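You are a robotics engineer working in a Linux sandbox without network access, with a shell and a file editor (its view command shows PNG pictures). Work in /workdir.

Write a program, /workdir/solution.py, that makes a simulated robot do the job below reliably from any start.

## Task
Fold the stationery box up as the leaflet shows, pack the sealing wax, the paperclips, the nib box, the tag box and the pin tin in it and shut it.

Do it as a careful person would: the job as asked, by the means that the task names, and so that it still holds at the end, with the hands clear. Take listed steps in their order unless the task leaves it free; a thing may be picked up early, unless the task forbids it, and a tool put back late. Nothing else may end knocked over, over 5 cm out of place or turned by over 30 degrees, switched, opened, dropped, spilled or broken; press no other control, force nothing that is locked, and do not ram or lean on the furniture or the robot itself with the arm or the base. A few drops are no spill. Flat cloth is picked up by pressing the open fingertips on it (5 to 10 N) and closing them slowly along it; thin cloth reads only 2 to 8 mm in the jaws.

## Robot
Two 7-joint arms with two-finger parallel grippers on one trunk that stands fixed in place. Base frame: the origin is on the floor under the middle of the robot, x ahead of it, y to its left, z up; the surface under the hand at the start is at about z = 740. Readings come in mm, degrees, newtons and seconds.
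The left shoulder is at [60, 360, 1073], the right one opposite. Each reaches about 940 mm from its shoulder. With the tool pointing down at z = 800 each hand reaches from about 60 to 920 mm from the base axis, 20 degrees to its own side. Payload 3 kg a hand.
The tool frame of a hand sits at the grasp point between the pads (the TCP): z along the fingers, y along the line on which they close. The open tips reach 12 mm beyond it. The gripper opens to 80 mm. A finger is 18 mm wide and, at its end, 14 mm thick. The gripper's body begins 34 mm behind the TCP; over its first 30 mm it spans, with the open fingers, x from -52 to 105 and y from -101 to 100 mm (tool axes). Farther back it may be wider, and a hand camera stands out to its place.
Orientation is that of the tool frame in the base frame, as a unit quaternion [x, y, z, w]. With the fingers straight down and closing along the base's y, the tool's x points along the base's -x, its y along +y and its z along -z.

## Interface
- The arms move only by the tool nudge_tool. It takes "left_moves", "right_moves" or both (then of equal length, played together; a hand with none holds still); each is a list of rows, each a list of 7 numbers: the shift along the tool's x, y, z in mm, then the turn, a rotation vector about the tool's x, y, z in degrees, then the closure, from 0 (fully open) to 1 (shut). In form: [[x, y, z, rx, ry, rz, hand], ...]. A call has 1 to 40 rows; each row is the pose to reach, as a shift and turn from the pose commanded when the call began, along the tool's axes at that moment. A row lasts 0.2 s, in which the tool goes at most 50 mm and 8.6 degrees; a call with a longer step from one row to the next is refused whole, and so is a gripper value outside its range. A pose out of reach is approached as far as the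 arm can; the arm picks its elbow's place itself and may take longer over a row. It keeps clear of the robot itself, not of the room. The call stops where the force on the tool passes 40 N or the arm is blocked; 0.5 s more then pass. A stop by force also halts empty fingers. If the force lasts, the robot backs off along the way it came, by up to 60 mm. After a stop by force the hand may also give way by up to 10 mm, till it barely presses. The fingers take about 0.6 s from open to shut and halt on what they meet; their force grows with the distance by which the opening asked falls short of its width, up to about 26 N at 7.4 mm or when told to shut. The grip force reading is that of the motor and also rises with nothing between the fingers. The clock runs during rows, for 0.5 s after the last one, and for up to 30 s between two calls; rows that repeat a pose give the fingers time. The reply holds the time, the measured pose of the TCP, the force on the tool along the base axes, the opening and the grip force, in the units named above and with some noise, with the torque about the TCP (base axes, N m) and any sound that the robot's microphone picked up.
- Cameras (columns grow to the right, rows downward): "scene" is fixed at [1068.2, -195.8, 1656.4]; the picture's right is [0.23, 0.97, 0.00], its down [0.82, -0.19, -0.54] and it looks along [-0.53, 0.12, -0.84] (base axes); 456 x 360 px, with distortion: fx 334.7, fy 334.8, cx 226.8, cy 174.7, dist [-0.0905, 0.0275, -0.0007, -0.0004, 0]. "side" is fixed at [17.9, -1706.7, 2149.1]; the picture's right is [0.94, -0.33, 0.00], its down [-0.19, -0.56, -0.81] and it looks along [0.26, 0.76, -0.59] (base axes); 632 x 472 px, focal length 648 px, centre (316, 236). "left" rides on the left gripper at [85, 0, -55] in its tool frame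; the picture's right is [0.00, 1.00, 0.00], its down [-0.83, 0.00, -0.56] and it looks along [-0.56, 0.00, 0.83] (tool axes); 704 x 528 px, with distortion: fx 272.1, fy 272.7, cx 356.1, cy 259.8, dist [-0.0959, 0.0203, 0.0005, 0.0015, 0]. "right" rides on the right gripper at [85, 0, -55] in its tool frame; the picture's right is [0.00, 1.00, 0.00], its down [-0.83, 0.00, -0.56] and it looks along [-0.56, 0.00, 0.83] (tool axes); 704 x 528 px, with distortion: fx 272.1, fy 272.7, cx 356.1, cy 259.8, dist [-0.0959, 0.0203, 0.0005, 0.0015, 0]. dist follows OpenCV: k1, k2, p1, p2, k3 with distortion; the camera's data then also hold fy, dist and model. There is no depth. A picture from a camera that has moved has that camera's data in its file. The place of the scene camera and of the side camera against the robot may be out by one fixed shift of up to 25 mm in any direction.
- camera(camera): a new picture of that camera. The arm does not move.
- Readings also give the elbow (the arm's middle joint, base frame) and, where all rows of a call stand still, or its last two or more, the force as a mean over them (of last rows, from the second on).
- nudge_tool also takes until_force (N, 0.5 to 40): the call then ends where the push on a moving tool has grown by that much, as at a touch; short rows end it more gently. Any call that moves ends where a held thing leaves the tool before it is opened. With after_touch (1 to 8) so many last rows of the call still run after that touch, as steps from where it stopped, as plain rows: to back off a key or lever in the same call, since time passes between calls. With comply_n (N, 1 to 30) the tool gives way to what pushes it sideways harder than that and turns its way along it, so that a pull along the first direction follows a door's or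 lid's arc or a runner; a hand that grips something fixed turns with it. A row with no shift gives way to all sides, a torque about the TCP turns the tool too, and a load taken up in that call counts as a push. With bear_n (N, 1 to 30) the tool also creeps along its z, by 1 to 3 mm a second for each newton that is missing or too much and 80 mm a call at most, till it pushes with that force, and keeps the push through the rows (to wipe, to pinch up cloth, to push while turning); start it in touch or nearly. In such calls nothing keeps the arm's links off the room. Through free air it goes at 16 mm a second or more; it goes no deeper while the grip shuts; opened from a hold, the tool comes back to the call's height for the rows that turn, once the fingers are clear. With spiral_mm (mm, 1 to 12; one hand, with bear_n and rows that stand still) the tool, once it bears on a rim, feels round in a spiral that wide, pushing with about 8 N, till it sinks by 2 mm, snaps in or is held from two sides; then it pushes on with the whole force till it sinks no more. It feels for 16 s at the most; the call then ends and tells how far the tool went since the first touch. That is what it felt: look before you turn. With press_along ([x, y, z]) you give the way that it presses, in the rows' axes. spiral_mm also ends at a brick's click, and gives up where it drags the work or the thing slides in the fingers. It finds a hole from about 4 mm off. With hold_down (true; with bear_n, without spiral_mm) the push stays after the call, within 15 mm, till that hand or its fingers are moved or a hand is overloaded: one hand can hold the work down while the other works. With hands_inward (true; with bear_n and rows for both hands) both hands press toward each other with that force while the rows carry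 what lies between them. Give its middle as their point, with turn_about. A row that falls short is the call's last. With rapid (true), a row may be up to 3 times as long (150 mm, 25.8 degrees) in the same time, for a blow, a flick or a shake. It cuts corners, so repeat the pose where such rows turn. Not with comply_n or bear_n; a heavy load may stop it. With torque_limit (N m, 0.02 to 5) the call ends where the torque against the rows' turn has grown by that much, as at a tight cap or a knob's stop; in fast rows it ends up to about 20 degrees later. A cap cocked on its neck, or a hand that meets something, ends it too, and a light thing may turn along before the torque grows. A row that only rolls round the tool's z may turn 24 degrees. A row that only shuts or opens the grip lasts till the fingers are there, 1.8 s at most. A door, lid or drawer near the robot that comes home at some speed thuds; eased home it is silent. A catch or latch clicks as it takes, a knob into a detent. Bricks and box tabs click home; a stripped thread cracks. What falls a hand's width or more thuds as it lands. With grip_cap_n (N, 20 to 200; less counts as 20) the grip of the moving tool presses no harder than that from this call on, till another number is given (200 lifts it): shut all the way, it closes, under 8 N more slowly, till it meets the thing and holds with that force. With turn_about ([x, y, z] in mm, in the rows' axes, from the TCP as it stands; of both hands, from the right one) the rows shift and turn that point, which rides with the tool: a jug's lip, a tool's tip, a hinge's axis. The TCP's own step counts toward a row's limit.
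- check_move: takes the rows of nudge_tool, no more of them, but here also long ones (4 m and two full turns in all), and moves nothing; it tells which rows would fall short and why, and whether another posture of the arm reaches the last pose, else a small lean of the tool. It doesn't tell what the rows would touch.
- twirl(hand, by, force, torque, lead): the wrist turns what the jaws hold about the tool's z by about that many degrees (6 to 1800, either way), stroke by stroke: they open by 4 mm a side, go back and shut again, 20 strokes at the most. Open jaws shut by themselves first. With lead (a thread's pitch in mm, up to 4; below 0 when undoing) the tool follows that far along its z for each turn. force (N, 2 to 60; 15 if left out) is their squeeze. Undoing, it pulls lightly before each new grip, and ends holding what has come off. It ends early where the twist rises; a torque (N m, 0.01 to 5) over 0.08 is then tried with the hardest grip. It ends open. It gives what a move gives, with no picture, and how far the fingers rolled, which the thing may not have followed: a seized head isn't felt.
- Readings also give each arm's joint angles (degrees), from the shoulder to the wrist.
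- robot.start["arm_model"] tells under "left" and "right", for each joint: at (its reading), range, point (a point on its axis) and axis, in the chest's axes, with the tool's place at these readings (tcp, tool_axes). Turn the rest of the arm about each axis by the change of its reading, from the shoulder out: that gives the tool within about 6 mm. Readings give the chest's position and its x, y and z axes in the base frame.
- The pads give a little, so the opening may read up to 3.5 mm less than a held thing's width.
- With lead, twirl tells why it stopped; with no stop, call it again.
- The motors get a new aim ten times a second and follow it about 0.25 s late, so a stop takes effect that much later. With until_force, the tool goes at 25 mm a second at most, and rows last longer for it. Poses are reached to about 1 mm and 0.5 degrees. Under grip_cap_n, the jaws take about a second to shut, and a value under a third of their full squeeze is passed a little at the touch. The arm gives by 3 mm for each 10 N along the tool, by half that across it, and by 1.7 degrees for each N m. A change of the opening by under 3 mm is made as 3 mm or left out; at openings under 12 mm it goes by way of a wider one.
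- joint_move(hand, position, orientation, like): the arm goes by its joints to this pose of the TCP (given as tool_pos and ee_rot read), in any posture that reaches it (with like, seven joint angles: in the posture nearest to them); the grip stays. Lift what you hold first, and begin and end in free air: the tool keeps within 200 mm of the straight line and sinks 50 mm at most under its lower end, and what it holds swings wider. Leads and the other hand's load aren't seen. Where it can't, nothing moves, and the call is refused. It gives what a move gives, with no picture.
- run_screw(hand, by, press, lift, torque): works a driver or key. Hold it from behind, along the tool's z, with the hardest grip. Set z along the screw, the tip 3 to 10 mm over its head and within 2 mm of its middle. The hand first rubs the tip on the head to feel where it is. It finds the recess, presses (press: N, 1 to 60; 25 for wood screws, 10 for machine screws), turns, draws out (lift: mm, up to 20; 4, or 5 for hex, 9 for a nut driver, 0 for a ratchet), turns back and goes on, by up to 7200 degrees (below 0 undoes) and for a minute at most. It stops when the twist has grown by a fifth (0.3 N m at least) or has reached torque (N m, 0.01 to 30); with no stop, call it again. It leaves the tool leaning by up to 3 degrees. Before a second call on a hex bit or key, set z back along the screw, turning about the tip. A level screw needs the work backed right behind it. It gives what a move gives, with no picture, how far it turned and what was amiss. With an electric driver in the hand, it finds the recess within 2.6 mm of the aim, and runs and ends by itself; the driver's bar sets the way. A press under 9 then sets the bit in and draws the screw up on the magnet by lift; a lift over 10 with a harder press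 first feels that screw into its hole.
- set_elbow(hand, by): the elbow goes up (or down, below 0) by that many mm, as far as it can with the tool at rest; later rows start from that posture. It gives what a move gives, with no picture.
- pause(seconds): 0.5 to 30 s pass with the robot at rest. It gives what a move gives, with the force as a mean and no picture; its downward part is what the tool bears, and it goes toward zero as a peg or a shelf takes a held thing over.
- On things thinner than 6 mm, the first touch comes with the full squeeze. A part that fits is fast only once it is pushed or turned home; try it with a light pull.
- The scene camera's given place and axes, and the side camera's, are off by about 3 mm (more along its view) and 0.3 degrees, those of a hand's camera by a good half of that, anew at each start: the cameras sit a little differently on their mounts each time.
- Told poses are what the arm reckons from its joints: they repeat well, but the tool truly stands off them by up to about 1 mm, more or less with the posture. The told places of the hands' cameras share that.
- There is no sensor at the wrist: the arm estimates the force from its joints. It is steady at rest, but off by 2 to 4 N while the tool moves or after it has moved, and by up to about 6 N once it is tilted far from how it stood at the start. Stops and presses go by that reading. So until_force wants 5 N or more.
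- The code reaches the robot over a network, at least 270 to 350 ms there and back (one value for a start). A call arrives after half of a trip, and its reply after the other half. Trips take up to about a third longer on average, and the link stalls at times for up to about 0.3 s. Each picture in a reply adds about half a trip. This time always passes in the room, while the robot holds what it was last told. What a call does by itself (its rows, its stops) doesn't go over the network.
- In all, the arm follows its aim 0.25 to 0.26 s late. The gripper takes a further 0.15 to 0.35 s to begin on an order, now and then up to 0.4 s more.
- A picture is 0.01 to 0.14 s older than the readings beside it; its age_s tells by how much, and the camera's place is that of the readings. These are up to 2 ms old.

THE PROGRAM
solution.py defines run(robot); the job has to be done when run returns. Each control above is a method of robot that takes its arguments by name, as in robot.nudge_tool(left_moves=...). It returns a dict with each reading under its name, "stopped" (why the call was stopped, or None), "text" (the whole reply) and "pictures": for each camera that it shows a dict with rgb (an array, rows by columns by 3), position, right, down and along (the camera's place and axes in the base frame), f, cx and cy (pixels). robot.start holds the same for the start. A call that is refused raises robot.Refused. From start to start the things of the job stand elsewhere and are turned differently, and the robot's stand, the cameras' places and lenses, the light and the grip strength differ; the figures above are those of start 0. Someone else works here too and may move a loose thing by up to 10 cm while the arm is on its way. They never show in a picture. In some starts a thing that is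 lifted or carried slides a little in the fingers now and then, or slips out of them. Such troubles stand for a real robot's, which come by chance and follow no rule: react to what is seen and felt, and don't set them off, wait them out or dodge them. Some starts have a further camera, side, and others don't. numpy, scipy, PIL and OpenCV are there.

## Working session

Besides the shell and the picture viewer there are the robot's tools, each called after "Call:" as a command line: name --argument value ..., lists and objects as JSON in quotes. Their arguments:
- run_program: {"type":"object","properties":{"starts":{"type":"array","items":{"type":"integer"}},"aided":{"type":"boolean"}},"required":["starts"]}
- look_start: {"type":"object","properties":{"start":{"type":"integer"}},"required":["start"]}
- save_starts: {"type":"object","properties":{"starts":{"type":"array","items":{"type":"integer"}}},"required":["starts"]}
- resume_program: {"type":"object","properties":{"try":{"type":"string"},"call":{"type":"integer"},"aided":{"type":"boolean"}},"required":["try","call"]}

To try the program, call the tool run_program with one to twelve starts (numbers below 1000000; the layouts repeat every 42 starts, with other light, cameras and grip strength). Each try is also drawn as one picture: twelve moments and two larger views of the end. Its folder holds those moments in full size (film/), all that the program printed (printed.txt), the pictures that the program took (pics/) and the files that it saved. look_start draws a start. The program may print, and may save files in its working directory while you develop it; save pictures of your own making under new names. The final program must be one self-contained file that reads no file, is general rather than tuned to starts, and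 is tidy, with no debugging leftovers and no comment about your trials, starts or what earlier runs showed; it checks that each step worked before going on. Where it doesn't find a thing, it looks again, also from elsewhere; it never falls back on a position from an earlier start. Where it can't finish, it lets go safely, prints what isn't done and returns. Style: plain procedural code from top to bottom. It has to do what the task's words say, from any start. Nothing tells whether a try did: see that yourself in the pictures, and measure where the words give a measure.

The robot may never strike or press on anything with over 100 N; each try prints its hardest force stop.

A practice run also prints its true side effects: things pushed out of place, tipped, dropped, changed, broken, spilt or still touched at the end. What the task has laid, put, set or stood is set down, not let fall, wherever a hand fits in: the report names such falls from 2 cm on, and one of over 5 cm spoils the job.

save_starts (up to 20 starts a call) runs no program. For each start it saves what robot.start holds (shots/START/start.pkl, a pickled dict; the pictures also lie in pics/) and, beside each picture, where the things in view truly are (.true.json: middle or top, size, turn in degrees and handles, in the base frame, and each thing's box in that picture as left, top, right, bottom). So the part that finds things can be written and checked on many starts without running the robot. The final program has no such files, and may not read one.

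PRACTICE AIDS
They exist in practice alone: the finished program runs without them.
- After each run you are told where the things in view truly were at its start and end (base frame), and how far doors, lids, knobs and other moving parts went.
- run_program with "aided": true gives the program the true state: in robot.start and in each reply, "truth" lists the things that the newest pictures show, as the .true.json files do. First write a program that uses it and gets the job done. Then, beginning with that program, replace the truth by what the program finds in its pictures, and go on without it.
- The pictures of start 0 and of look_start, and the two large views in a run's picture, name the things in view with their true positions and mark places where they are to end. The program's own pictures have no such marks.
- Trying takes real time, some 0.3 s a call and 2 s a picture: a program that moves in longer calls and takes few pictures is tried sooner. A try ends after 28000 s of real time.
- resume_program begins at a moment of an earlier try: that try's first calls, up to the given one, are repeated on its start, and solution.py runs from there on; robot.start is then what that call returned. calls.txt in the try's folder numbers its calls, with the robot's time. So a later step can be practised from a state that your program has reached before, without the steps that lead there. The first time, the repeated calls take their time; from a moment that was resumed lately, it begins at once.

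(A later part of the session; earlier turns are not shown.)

View /workdir/pics/m8.png

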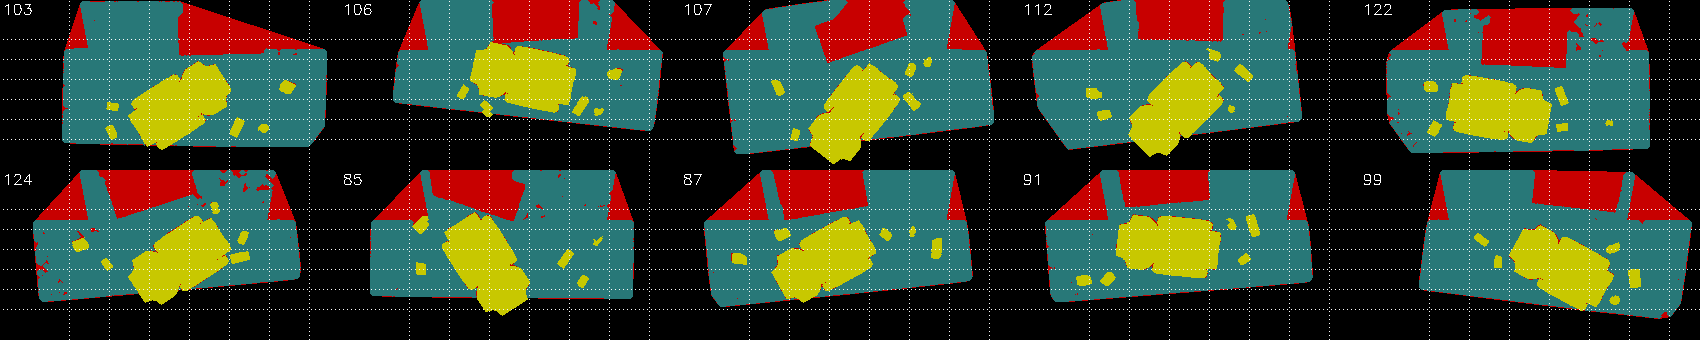

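View /workdir/pics/m9.png

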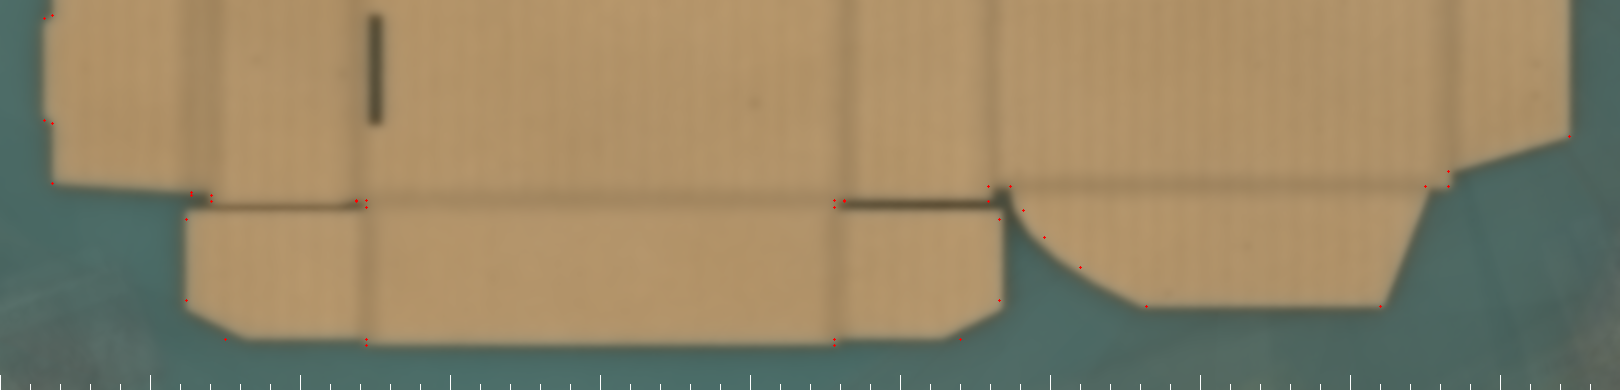

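```bash
cd /workdir && ls
```

```text
data.py
exp.py
exp_049.py
exp_056.py
exp_059.py
exp_061.py
exp_070.py
exp_front.py
exp_front2.py
exp_sides.py
geo.py
last.sh
lay.py
lib.py
lib_old.py
mk.sh
mont.py
packopt.py
pics
runs
shots
solution.py
src
start0
summ.py
tv.py
[ctx4] dwell>=5s gives rest=0.6*max.
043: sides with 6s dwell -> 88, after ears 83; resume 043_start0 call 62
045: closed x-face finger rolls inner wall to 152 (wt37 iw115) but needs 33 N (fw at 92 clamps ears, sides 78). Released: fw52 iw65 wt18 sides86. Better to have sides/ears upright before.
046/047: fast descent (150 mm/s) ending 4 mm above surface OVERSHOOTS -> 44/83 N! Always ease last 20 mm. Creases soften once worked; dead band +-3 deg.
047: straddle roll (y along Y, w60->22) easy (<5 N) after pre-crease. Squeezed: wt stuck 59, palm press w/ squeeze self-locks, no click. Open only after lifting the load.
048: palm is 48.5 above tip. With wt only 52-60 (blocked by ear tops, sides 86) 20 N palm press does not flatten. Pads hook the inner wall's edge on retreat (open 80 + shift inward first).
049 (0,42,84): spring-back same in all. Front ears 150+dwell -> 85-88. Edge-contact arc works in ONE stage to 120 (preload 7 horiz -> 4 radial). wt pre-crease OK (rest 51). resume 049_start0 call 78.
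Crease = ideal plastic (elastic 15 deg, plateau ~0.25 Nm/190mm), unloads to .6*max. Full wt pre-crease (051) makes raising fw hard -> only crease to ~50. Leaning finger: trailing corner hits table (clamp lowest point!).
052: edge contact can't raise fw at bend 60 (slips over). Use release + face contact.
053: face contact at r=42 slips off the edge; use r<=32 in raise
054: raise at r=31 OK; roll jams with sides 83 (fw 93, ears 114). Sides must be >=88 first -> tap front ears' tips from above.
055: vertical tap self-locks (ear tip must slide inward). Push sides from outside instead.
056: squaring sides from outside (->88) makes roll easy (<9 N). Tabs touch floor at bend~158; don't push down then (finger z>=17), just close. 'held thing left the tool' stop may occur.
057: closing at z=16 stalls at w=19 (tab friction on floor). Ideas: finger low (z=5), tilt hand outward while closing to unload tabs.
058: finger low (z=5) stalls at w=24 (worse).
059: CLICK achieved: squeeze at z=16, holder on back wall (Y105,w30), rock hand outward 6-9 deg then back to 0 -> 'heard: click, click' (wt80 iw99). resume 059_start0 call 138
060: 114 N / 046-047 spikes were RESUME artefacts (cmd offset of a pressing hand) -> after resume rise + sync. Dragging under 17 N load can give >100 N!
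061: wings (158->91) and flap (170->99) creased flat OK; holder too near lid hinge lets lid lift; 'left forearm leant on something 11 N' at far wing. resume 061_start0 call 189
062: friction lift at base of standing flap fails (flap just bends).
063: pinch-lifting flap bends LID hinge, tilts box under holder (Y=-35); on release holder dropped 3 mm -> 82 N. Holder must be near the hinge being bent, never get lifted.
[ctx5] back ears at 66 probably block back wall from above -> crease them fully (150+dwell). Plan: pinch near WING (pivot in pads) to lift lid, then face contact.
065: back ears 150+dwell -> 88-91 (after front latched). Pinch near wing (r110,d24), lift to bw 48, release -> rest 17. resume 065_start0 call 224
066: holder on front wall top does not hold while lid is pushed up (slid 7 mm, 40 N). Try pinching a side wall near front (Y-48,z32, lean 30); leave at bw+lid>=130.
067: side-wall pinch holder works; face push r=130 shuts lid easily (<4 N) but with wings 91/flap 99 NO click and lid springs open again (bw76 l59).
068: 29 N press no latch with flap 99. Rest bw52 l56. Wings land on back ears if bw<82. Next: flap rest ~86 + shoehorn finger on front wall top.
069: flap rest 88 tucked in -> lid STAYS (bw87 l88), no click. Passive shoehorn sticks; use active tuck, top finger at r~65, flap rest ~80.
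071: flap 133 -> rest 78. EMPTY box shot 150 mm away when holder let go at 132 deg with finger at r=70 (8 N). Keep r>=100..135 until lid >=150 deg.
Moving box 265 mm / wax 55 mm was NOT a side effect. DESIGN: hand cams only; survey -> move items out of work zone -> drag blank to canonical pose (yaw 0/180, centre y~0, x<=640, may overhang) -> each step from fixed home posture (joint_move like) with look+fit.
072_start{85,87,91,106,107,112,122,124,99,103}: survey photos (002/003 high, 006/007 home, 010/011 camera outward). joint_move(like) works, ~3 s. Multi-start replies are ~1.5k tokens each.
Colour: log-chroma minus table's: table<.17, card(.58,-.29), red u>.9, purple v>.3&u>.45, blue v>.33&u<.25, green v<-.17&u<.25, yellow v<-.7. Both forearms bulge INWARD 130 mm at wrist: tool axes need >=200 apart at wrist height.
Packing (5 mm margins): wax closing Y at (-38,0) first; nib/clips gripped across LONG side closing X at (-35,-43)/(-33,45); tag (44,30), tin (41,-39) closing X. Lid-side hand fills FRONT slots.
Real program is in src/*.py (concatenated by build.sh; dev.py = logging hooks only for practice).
```

```bash
cd /workdir && cat src/10_model.py src/20_vision.py
```

```text
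"""Folds the stationery box, packs the five things in it and shuts it.

The hand cameras find the table, the blank and the things. Things that lie in
the way are put aside and the blank is slid square in front of the robot. One
hand then holds the card while the other folds it. Card springs back, so each
crease is bent further than it is to stand. After every step both cameras
measure the box again, and a step that did not take is repeated.

Box frame: the origin is on the table under the middle of the box's floor, y
runs toward the lid and z up. Lengths are in mm, angles in degrees.
"""
from types import SimpleNamespace

import cv2
import numpy as np
from scipy import ndimage
from scipy.spatial.transform import Rotation

EX, EY, UP = np.eye(3)
SIDE_OF = {'left': 1, 'right': -1}
TABLE = 740.0
CARD = 2.8

# Hinge lines and panel lengths of the flat blank.
SIDE_X, SIDE_LENGTH = 96.5, 48.5
EAR_Y = 78.1
WALL_Y, WALL_LENGTH = 81.5, 48.1
ROLL_WIDTH = 6.7
LID_Y, LID_LENGTH = 129.5, 153.2
WING_X, WING_LENGTH = 92.0, 40.0
FLAP_Y, FLAP_LENGTH = 282.7, 40.3

# name: parent, a point of the hinge, the way out from the hinge, outline.
# Names that end in + or - are the mirrored panels at positive and negative x.
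PANELS = {
    'floor': (None, (0, 0), (0, 1), [(96.5, -81.5), (96.5, 81.5)]),
    'front': ('floor', (0, -81.5), (0, -1), [(97, -81.5), (97, -129.7)]),
    'roll': ('front', (0, -129.7), (0, -1), [(95, -129.7), (95, -136.4)]),
    'inner': ('roll', (0, -136.4), (0, -1), [(94, -136.4), (91, -182.5)]),
    'back': ('floor', (0, 81.5), (0, 1), [(97, 81.5), (97, 129.5)]),
    'lid': ('back', (0, 129.5), (0, 1), [(92, 129.5), (92, 282.7)]),
    'flap': ('lid', (0, 282.7), (0, 1), [(87, 282.7), (75.5, 323)]),
    'side+': ('floor', (96.5, 0), (1, 0),
              [(96.5, -78.1), (145, -78.1), (145, 78.1), (96.5, 78.1)]),
    'front ear+': ('side+', (0, -78.1), (0, -1),
                   [(99, -78.1), (143, -78.1), (143, -125), (130, -138), (103, -138)]),
    'back ear+': ('side+', (0, 78.1), (0, 1),
                  [(99, 78.1), (143, 78.1), (143, 120), (130, 133), (103, 133)]),
    'tab+': ('inner', (0, -182.5), (0, -1),
             [(35, -182.5), (71, -182.5), (70, -185.5), (36, -185.5)]),
    'wing+': ('lid', (92, 0), (1, 0),
              [(92, 136.5), (100, 141), (109, 148), (119, 160), (132, 182), (132, 260), (92, 275)]),
}

# name: length, width, height.
THINGS = {
    'sealing wax': (90, 40, 18),
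    'paperclips': (60, 40, 20),
    'nib box': (55, 36, 18),
    'tag box': (70, 38, 18),
    'pin tin': (44, 44, 20),
}

job = SimpleNamespace()


class Trouble(Exception):
    """A step did not go as it should."""


# ---------------------------------------------------------------- geometry

def vec(*values):
    return np.array(values, float)


def unit(v):
    return v / np.linalg.norm(v)


def cos_sin(angle):
    return np.cos(np.radians(angle)), np.sin(np.radians(angle))


def turn(axis, angle):
    return cv2.Rodrigues(np.radians(angle) * np.array(axis, float))[0]


def panel_name(kind, out):
    return kind + ('+' if out[0] > 0 else '-')


def all_panels():
    """The panels of the whole blank: name, parent, hinge point, hinge axis, corners."""
    panels = []
    for name, (parent, hinge, out, outline) in PANELS.items():
        paired = name.endswith('+')
        if not paired:
            outline = outline + [(-x, y) for x, y in outline]
        for sign, mark in ((1, '+'), (-1, '-'))[:1 + paired]:
            corners = np.array([(sign * x, y, z) for x, y in outline for z in (0, CARD)])
            panels.append((name.replace('+', mark), parent and parent.replace('+', mark),
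                           vec(sign * hinge[0], hinge[1], CARD / 2),
                           np.cross(vec(sign * out[0], out[1], 0), UP), corners))
    return panels


BLANK = all_panels()


def frame_of(state):
    return vec(state['x'], state['y'], TABLE + state.get('z', 0)), turn(UP, state['yaw'])


def solids_of(name, state):
    """The corners, in the base frame, of the convex solids that make up the box or a thing."""
    origin, axes = frame_of(state)
    if name in THINGS:
        length, width, height = THINGS[name]
        if name == 'pin tin':
            outline = [cos_sin(angle) for angle in range(0, 360, 15)]
        else:
            outline = [(1, 1), (1, -1), (-1, -1), (-1, 1)]
        corners = [(x * length / 2, y * width / 2, z) for x, y in outline for z in (0, height)]
        return [origin + np.array(corners) @ axes.T]
    frames, solids = {None: (origin, axes)}, []
    for panel, parent, hinge, axis, corners in BLANK:
        origin, axes = frames[parent]
        folded = axes @ turn(axis, state.get(panel, 0))
        frames[panel] = origin + (axes - folded) @ hinge, folded
        solids.append(frames[panel][0] + corners @ folded.T)
    return solids


# ------------------------------------------------------------------ vision

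CELL = 5
GRID = np.stack(np.meshgrid(np.arange(250., 1100, CELL), np.arange(-750., 950, CELL), TABLE,
                            indexing='ij'), -1)[:, :, 0]


def table_tint(tint):
    """The commonest colour among the teal pixels."""
    teal = tint[(tint[:, 0] < -0.1) & (tint[:, 1] > tint[:, 0] + 0.03)]
    if len(teal) < 1000:
        raise Trouble('the table is not in view')
    middle = np.median(teal, 0)
    for _ in range(5):
        middle = np.median(teal[np.linalg.norm(teal - middle, axis=1) < 0.15], 0)
    return middle


def make_view(hand, picture):
    """A hand camera's picture without distortion, sorted by colour relative to the table's."""
    lens = np.array([[picture['f'], 0, picture['cx']],
                     [0, picture.get('fy', picture['f']), picture['cy']], [0, 0, 1]])
    rgb = cv2.undistort(np.asarray(picture['rgb'], np.float32), lens,
                        np.array(picture.get('dist', np.zeros(5)), float))
    rows, columns = np.indices(rgb.shape[:2])
    across, down = (columns - lens[0, 2]) / lens[0, 0], (rows - lens[1, 2]) / lens[1, 1]
    past_fingers = (down < 0.25) | (abs(across) < 0.33) & (down < 0.68)

    logs = np.log(cv2.GaussianBlur(rgb, (0, 0), 1) + 4)
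    tint = logs[..., [0, 2]] - logs[..., [1]]
    if hand not in job.table_tint:
        job.table_tint[hand] = table_tint(tint[past_fingers])
    red, blue = np.moveaxis(tint - job.table_tint[hand], -1, 0)
    balanced = (rgb + 4) / np.exp(np.insert(job.table_tint[hand], 1, 0))
    colours = {
        'table': np.hypot(red, blue) < 0.15,
        'box': (abs(red - 0.68) < 0.23) & (abs(blue + 0.53 * red) < 0.13),
        'sealing wax': (red > 0.85) & (abs(blue + 0.06) < 0.15),
        'paperclips': (red < 0.25) & (blue < -0.17),
        'nib box': (abs(red - 0.55) < 0.3) & (blue < -0.7),
        'tag box': (red < 0.25) & (blue > 0.3),
        'pin tin': (red > 0.45) & (blue > 0.25),
    }
    return SimpleNamespace(
        hand=hand, lens=lens, position=np.array(picture['position'], float),
        axes=np.array([picture[key] for key in ('right', 'down', 'along')], float),
        clear=past_fingers, colours={name: mask & past_fingers for name, mask in colours.items()},
        contrast=cv2.GaussianBlur(balanced, (0, 0), 0.7).std(axis=2))


def take_view(hand):
    return make_view(hand, job.robot.camera(camera=hand)['pictures'][hand])


def project(view, points, state=None):
    """Pixels of base-frame points. Keys (hand, 0..5) hold the error of a camera's mount."""
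    mount = [(state or {}).get((view.hand, k), job.mount.get((view.hand, k), 0.)) for k in range(6)]
    seen = ((points - view.position) @ view.axes.T - mount[:3]) @ turn(mount[3:], 0.1)
    return seen[..., :2] / np.maximum(seen[..., 2:], 10) * np.diag(view.lens)[:2] + view.lens[:2, 2]


def sample(image, pixels, order=0):
    return ndimage.map_coordinates(image, [pixels[..., 1], pixels[..., 0]], order=order)


def fill(shape, outlines):
    mask = np.zeros(shape, np.uint8)
    for outline in outlines:
        cv2.fillConvexPoly(mask, cv2.convexHull(np.int32(np.round(outline * 16))), 1, shift=4)
    return mask


def outlines_of(view, solids, state=None):
    pixels = project(view, np.vstack(solids), state)
    return np.split(pixels, np.cumsum([len(solid) for solid in solids])[:-1])


def figure_and_ground(view, name):
    """The pixels that may belong to the box or a thing, and those that surely do not."""
    if name == 'box':
        return view.colours['box'], view.colours['table']
    ground = np.any([mask for other, mask in view.colours.items() if other != name], axis=0)
    return view.clear & ~ground, ground


def evidence_of(views, name):
    """For each view, 1 where the picture speaks for the figure and -1 where against it."""
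    return [np.subtract(*figure_and_ground(view, name), dtype=np.float32) for view in views]


def overlap(views, evidence, name, state):
    solids = solids_of(name, state)
    masks = [fill(image.shape, outlines_of(view, solids)) for view, image in zip(views, evidence)]
    return sum(cv2.mean(image, mask)[0] * cv2.countNonZero(mask)
               for image, mask in zip(evidence, masks))


def search(views, name, state, steps):
    """Climbs to the state whose silhouette best covers the figure in the views."""
    evidence = evidence_of(views, name)
    best = overlap(views, evidence, name, state)
    for scale in (1, 0.5, 0.25):
        for _ in range(25):
            before = best
            for key, step in steps.items():
                for change in (scale * step, -scale * step):
                    trial = {**state, key: state[key] + change}
                    score = overlap(views, evidence, name, trial)
                    if score > best + 2:
                        best, state = score, trial
            if best == before:
                break
    return state, best


def edge_matches(view, name, state, reach):
    """Points of the silhouette, each with the way to the nearest edge in the picture.

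    Returns their weights on the solids' corners, their normals and the ways in pixels.
    """
    outlines = outlines_of(view, solids_of(name, state), state)
    corners = np.vstack(outlines)
    weights, normals, first = [], [], 0
    for outline in outlines:
        hull = first + cv2.convexHull(np.float32(outline), returnPoints=False).ravel()
        first += len(outline)
        for a, b in zip(hull, np.roll(hull, -1)):
            along = corners[b] - corners[a]
            count = int(min(np.linalg.norm(along) / 3, 200))
            rows = np.zeros((count, len(corners)))
            rows[:, b] = (np.arange(count) + 0.5) / max(count, 1)
            rows[:, a] = 1 - rows[:, b]
            weights.append(rows)
            normals.append(np.tile(unit(vec(along[1], -along[0]) + 1e-9), (count, 1)))
    weights, normals = np.vstack(weights), np.vstack(normals)
    points = weights @ corners
    offsets = np.arange(-reach - 4, reach + 4.1, 0.5)
    lines = points[:, None] + offsets[:, None] * normals[:, None]
    figure, ground = (sample(mask.view(np.uint8), lines) for mask in figure_and_ground(view, name))
    fall = np.maximum(-np.gradient(sample(view.contrast, lines, 1), axis=1), 0)
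    strength = fall * np.roll(figure, 5, 1) * np.roll(ground, -7, 1) * (abs(offsets) <= reach)
    peak = offsets[np.argmax(strength / (reach + abs(offsets)), axis=1)]
    window = fall ** 2 * (abs(offsets - peak[:, None]) <= 1.5) + 1e-9
    ways = window @ offsets / window.sum(axis=1)
    covered = sample(fill(view.clear.shape, outlines), points + 3 * normals)
    keep = (strength.max(axis=1) > 0.2) & (covered == 0)
    return weights[keep], normals[keep], ways[keep]


def along_normals(views, matches, name, state):
    corners = np.vstack(solids_of(name, state))
    return np.concatenate([((weights @ project(view, corners, state)) * normals).sum(axis=1)
                           for view, (weights, normals, _) in zip(views, matches)])


def refine(views, name, state, spreads):
    """Fits the keys of spreads to the edges in the views; also tells how many points agree."""
    start, stiffness = state, 1 / np.array(list(spreads.values()), float) ** 2
    for reach in (8, 5, 3, 3):
        matches = [edge_matches(view, name, state, reach) for view in views]
        ways = np.concatenate([match[2] for match in matches])
        here = along_normals(views, matches, name, state)
        slopes = np.column_stack([
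            10 * (along_normals(views, matches, name, {**state, key: state[key] + 0.1}) - here)
            for key in spreads])
        gone = np.array([state[key] - start[key] for key in spreads])
        change = np.zeros(len(spreads))
        for _ in range(5):
            trusted = slopes.T / (1 + ((ways - slopes @ change) * 4 / reach) ** 2)
            change = np.linalg.solve(trusted @ slopes + np.diag(stiffness),
                                     trusted @ ways - stiffness * gone)
        state = {**state, **{key: state[key] + step for key, step in zip(spreads, change)}}
    return state, int((abs(ways - slopes @ change) < 1.5).sum())


def from_above(views, colour, height=0):
    """The cells of GRID at which some view shows the colour at that height over the table."""
    return np.any([sample(view.colours[colour].view(np.uint8), project(view, GRID + height * UP))
                   for view in views], axis=0)


def footprint(solids):
    cells = [((solid - GRID[0, 0]) / CELL)[:, 1::-1] for solid in solids]
    return fill(GRID.shape[:2], cells) > 0


def distance_to(cells):
    return CELL * ndimage.distance_transform_edt(~cells) if cells.any() else np.full(cells.shape, 1e3)


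def patches(cells):
    """The connected parts of the cells, largest first."""
    labels, _ = ndimage.label(cells)
    return [labels == k + 1 for k in np.argsort(-np.bincount(labels.ravel())[1:])[:6]]


def find_blank(views):
    """Finds the flat blank, and on its outline how the cameras sit on their mounts."""
    card = patches(ndimage.binary_opening(from_above(views, 'box'), iterations=4))
    if not card or card[0].sum() * CELL ** 2 < 60000:
        raise Trouble('the blank is not in view')
    points = GRID[card[0]]
    long_axis = np.linalg.eigh(np.cov(points.T))[1][:, -1]
    guesses = []
    for to_lid in (long_axis, -long_axis):
        x, y, _ = points.mean(axis=0) - 60 * to_lid
        guess = {'x': x, 'y': y, 'yaw': np.degrees(np.arctan2(-to_lid[0], to_lid[1]))}
        guesses.append(search(views, 'box', guess, {'x': 8, 'y': 8, 'yaw': 3}))
    mount = {(hand, k): 0. for hand in SIDE_OF for k in range(6)}
    state = {**max(guesses, key=lambda guess: guess[1])[0], **mount}
    state, agreeing = refine(views, 'box', state,
                             {'x': 20, 'y': 20, 'yaw': 10, **dict.fromkeys(mount, 0.5)})
    if agreeing < 500:
        raise Trouble('the outline of the blank is unclear')
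    job.mount = {key: state.pop(key) for key in mount}
    job.box = state


def find_table(views):
    """Maps the table top."""
    bare, blank = from_above(views, 'table'), footprint(solids_of('box', job.box))
    top = patches(ndimage.binary_opening(bare | (distance_to(blank) < 12), iterations=2))[0]
    job.bare = top & bare
    job.top = footprint([GRID[ndimage.binary_opening(job.bare)]])


def find_thing(views, name, region, height=0):
    """Where the thing lies in the region, or None."""
    length, width, tall = THINGS[name]
    coloured = ndimage.binary_closing(from_above(views, name, height + tall) & region, iterations=2)
    for patch in patches(coloured)[:3]:
        if patch.sum() * CELL ** 2 < 0.12 * length * width:
            break
        x, y, _ = GRID[patch].mean(axis=0)
        guesses = [search(views, name, {'x': x, 'y': y, 'z': height, 'yaw': yaw},
                          {'x': 6, 'y': 6, 'yaw': 16}) for yaw in (0, 60, 120)]
        state, score = max(guesses, key=lambda guess: guess[1])
        whole = overlap(views, [np.float32(view.clear) for view in views], name, state)
        if score > 0.3 * whole > 0:
            return refine(views, name, state, {'x': 3, 'y': 3, 'yaw': 5})[0]
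    return None
```

```bash
cd /workdir && cat lib.py; cat mk.sh last.sh
```

```text
import numpy as np, cv2, json
from scipy.spatial.transform import Rotation as Rot
S={}
class Abort(Exception): pass
def run(robot):
    try: main(robot)
    except Abort: pass
def print(*a):
    with open('log.txt','a') as f: f.write(' '.join(map(str,a))+'\n')
np.set_printoptions(suppress=True,linewidth=200,formatter={'float_kind':lambda x:f'{x:.1f}'})
def V(*a): return np.array(a,float)
EX,EY,UP=np.eye(3)
TABLE=740
HANDS=('left','right')
def other(h): return HANDS[h=='left']
def rot(axis,a): return Rot.from_rotvec(np.radians(a)*np.array(axis,float)).as_matrix()
def cs(a): return np.cos(np.radians(a)),np.sin(np.radians(a))
def meas(h): return np.array(S['r'][h+'_tool_pos'],float), Rot.from_quat(S['r'][h+'_ee_rot']).as_matrix()
def force(h): return np.array(S['r'][h+'_force'],float)
def sync(h): S['cmd'][h]=meas(h)
def begin(robot):
    S['robot']=robot; S['r']=robot.start
    if 'left_tool_pos' not in S['r']: S['r']=robot.pause(seconds=0.5)
    S['cmd']={h:meas(h) for h in HANDS}
    S['g']={h:(1. if S['r'][h+'_grip_width']<2 else max(0,round(1-S['r'][h+'_grip_width']/80,3))) for h in HANDS}
def rows_of(h,path,step,turn):
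    p0,R0=S['cmd'][h]; out=[]
    for p,R,*g in path:
        w=Rot.from_matrix(R@R0.T).as_rotvec()
        n=int(max(1,np.ceil(np.linalg.norm(p-p0)/step),np.ceil(np.degrees(np.linalg.norm(w))/turn)))
        gg=g[0] if g else (out[-1][2] if out else S['g'][h])
        ks=np.arange(1,n+1)/n
        if step>=15 and np.linalg.norm(p-p0)>20: ks=np.sin(np.arange(1,n+3)/(n+2)*np.pi/2)*.5+.5*np.minimum(1,np.arange(1,n+3)/(n+.5))
        out+=[(p0+(p-p0)*k,Rot.from_rotvec(w*k).as_matrix()@R0,gg) for k in ks]
        p0,R0=p,R
    return out
def move(paths,step=36,turn=6.5,settle=0,**kw):
    rows={h:rows_of(h,p,step,turn) for h,p in paths.items()}
    n=max(len(v) for v in rows.values())+settle
    for v in rows.values(): v+=[v[-1]]*(n-len(v))
    for a in range(0,n,40):
        args={}
        for h,v in rows.items():
            p0,R0=S['cmd'][h]
            args[h+'_moves']=[[*map(float,R0.T@(p-p0)),*map(float,Rot.from_matrix(R0.T@R).as_rotvec(degrees=True)),float(g)] for p,R,g in v[a:a+40]]
        r=S['r']=S['robot'].nudge_tool(**args,**kw); S['n']=S.get('n',0)+1
        short='out of reach' in r['text']
        for h,v in rows.items():
            p,R,g=v[a:a+40][-1]; S['cmd'][h]=(p,R); S['g'][h]=g
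            if r['stopped'] or short or 'bear_n' in kw: sync(h)
        extra=[l for l in r['text'].split('\n') if l.split(':')[0] not in KNOWN]
        if extra: print('   !',r['t'],[e.split('; the commanded')[0][:200] for e in extra])
        if short or (r['stopped'] and 'until_force' not in kw):
            for h in HANDS: print('    ',h,'elbow',r[h+'_elbow'],'q',r[h+'_joint angles'])
            show('ABORT',*HANDS); raise Abort
        if r['stopped']: return r['stopped']
KNOWN={'stops so far'}|{h+k for h in HANDS for k in('_tool_pos','_ee_rot','_force','_still pressing with','_mean force','_moment','_grip_width','_grip_force','_joint angles','_elbow'," joints allow a turn about the tool's z of")}|{'t','chest position','chest axes'}
def snap(c):
    r=S['robot'].camera(camera=c); S['last_truth']=r.get('truth'); return r['pictures'][c]
def angles(tr=None):
    tr=tr if tr is not None else S['r'].get('truth',[])
    o=[]
    for t in tr or []:
        n=t['name'].replace('stationery box ','')
        if 'now' in t and abs(t['now'])>=0.5: o.append(''.join(w[0] for w in n.split())+('p' if n=='lid flap' else '')+f"={t['now']:.0f}")
        elif n=='stationery box': o.append(f"@{t['centre'][0]:.0f},{t['centre'][1]:.0f},{t['yaw']:.0f}"+(f",tilt{t['tilt']}" if t['tilt'] else ''))
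    return ' '.join(sorted(o))
def look(c):
    snap(c); print('   seen',c,angles(S['last_truth']))
def W(p): return S['B'][0]+S['B'][1]@np.array(p,float)
def show(tag,*hs):
    s=f"{S['r']['t']:.1f} {tag}"
    for h in hs:
        p,R=meas(h); c,B=S['B']
        s+=f" | {h[0]} {B.T@(p+12*R[:,2]-c)} F{B.T@force(h)}"+(f" w{S['r'][h+'_grip_width']}" if S['r'][h+'_grip_width']>1 else '')
    print(s,'|',angles())
def frame(x,y,yaw): S['B']=(V(x,y,TABLE),rot(UP,yaw))
def true_frame():
    tr={t['name'].replace('stationery box ',''):t for t in S['r']['truth']}
    if 'stationery box' not in tr: return
    c=np.array(tr['stationery box']['centre'][:2]); y0=tr['stationery box']['yaw']
    P={'back wall':(0,81.5),'front wall':(0,-81.5),'left side':(-96.5,0),'right side':(96.5,0)}
    a=[(0,0)]+[P[n] for n in P if n in tr]; b=[c]+[tr[n]['pivot'][:2] for n in P if n in tr]
    a=np.array(a,float);b=np.array(b,float);a0=a-a.mean(0);b0=b-b.mean(0)
    yaw=np.degrees(np.arctan2((a0[:,0]*b0[:,1]-a0[:,1]*b0[:,0]).sum(),(a0*b0).sum())) if len(a)>2 else y0
    c=b.mean(0)-rot(UP,yaw)[:2,:2]@a.mean(0)
    frame(c[0],c[1],yaw)
def hand_at(d): return 'left' if (S['B'][1]@d)[1]>0 else 'right'
def near(): return -EX*np.sign(S['B'][1][0,0])
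def attitude(cam,toward=EX,lean=0):
    return rot(np.cross(UP,toward),lean)@np.column_stack([cam,np.cross(cam,UP),-UP])
def tip(p,R,off=(0,0,12)): return W(np.array(p,float)-R@np.array(off,float)),S['B'][1]@R
def where(h,off=(0,0,12)):
    p,R=meas(h); return S['B'][1].T@(p+R@np.array(off,float)-S['B'][0])
def along(h,d): return [float(x) for x in S['cmd'][h][1].T@S['B'][1]@np.array(d,float)]
def corner(R,u,w=0):
    return max((V(x,y,12) for x in(-9,9) for y in(-14-w/2,14+w/2)),key=lambda o:(R@o)@(u-UP))
def go(paths,**kw): return move(paths,settle=1,**kw)
def rise(h,z):
    p,R=S['cmd'][h]; return (V(p[0],p[1],max(p[2],TABLE+z)),R)
def heading(h,R):
    s=1 if h=='left' else -1
    return (np.degrees(np.arctan2(s*R[1,0],-R[0,0]))+100)%360-100
def fly(h,pose,g,z=110):
    up=rise(h,z); top=V(*pose[0][:2],max(pose[0][2],TABLE+z))
    a,b=heading(h,up[1]),heading(h,pose[1]); path=[up]
    if abs(a-b)>100:
        for k in(1/3,2/3):
            c,s=cs(a+(b-a)*k); path.append((up[0]+(top-up[0])*k,attitude(V(-c,s if h=='left' else -s,0))))
    return path+[(top,pose[1],g),(*pose,g)]
def hold(h,n=25):
    move({h:[S['cmd'][h]]*7},bear_n=n,hold_down=True,press_along=along(h,-UP))
def park_of(h,z=140):
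    return W((EY if hand_at(EY)==h else -EY)*210+z*UP)
def come(poses,z=100):
    """poses {hand:(pose,g)}: by way of the parking places to above the poses"""
    go({h:fly(h,(park_of(h),p[1]),g,130)+[(V(p[0][0],p[0][1],max(p[0][2],TABLE+z)),p[1])] for h,(p,g) in poses.items()} if len(poses)==1 else {h:fly(h,(park_of(h),p[1]),g,130) for h,(p,g) in poses.items()})
    if len(poses)>1: go({h:[(V(p[0][0],p[0][1],max(p[0][2],TABLE+z)),p[1])] for h,(p,g) in poses.items()})
def own(h): return (EY if hand_at(EY)==h else -EY)
def unit(v): return v/np.linalg.norm(v)
def ang(name):
    for t in S['r']['truth']:
        if t['name']=='stationery box '+name: return t['now']
def lowest(R,w=0): return min((R@V(x,y,12))[2] for x in(-9,9) for y in(-14-w/2,14+w/2))-(R@V(0,0,12))[2]
def stand(p,R,w,z=2.8): return tip(p+(z-lowest(R,w))*UP,R)
def felt(h): return S['B'][1].T@force(h)
def press(H,pose,n=24):
    for _ in range(3):
        try:
            move({H:[(pose[0]+4*UP,pose[1])]},settle=2); f0=force(H)[2]; d=n/3.
            for _ in range(3):
                move({H:[(pose[0]-d*UP,pose[1])]},step=1.5,settle=1); miss=n-force(H)[2]+f0
                if abs(miss)<3: break
                d+=np.clip(miss/2.4,-4,4)
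            show(f'hold {d:.0f}',H); return
        except Abort: pass
    raise Abort
def arc(hinge,u,R,radii,angles_):
    off=corner(R,u)
    return [tip(hinge+r*(-u*cs(a)[0]+UP*cs(a)[1]),R,off) for r,a in zip(radii,angles_)]
def to_edge(h,hinge,u,L,R):
    p=arc(hinge,u,R,[L+6],[0])[0]
    move({h:[(p[0]+8*UP,R if 0 else p[1])]},step=20); go({h:[p]},step=4)
def lift(h,hinge,u,L,R,last=34,pre=8):
    to_edge(h,hinge,u,L,R)
    move({h:arc(hinge+pre*u,u,R,[L],[0])},step=3,settle=1); show('push',h)
    move({h:arc(hinge+pre*u,u,R,[L]*8,np.linspace(0,last,8))},step=5,settle=1); show('lift',h)
    move({h:arc(hinge,u,R,[L+12],[last])},step=10); show('released')
def swing(h,hinge,u,L,R,last,dwell=1):
    to_edge(h,hinge,u,L,R)
    A=np.array([0,*np.linspace(0,last,int(last/6)+1)])
    move({h:arc(hinge,u,R,np.interp(A,[60,110],[L-6,L-8]),A)},step=7,settle=dwell); show(f'swing {last}',h)
    back=[a for a in(130,110,90) if a<last]
    move({h:arc(hinge,u,R,[L-8]*len(back)+[L+12],back+[35])},step=15); show('released')
def fold_side(out,a1=158):
    u=-out; h=hand_at(out); H=other(h); o=own(h)
    R=attitude(near(),o,15); hinge=96.5*out+60*o
    ph,g=(stand(45*u-45*o,attitude(-o,-o,20),80),0) if out@near()>0 else (stand(25*u-70*o,attitude(u),80),0)
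    come({H:(ph,g),h:(tip(hinge-56*u+12*UP,R,corner(R,u)),1)})
    press(H,ph)
    snap(h); true_frame()
    lift(h,hinge,u,48.5,R); true_frame()
    swing(h,hinge,u,48.5,R,a1,dwell=30)
def fold_ear(h,out,end,a1,lean=8,a0=-40):
    R=attitude(near(),unit(6*out+20*end),21); path=[]
    k=8 if a0<0 else 1
    c,s=cs(lean); up=out*s+UP*c; inn=-out*c+UP*s
    hinge=96.5*out+78.1*end+1.4*UP
    for a in np.linspace(a0,a1,20):
        c,s=cs(a)
        d=inn*s+end*c; n=-inn*c+end*s
        off=corner(R,-end+(-out if a<90 else out)+UP)
        r=np.interp(a,[0,90],[48,44]) if a<90 else np.interp(a,[90,140],[26,30])
        path.append(tip(hinge+16*up+r*d+1.4*n,R,off))
    move({h:fly(h,path[0],1,70)})
    move({h:path},step=10,settle=25); show(f'ear {out[0]} {end[1]}',h)
    move({h:path[-2:k:-2]+[(path[k][0]+55*UP,path[k][1])]},step=20); show('released')
def check(paths):
    args={}
    n=max(len(v) for v in paths.values())
    for h,v in paths.items():
        p0,R0=S['cmd'][h]; v=v+[v[-1]]*(n-len(v))
        args[h+'_moves']=[[*map(float,R0.T@(p-p0)),*map(float,Rot.from_matrix(R0.T@R).as_rotvec(degrees=True)),float(g)] for p,R,g in v]
    return S['robot'].check_move(**args)['text']
def d2(a): return V(0,-cs(a)[0],cs(a)[1])
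def on_inner(fw,bend,r):
    """point of the inner wall's outer face"""
    return V(0,-81.5,1.4)+48.2*d2(fw)+6.7*d2(fw+min(90,.65*bend))+r*d2(fw+bend)+1.4*d2(fw+bend-90)
#!/bin/bash
cat lib.py ${1:-exp.py} > solution.py
#!/bin/bash
for d in $(ls -d /workdir/runs/* | sort -V | tail -${1:-1}); do echo $d; cat $d/log.txt; done
```

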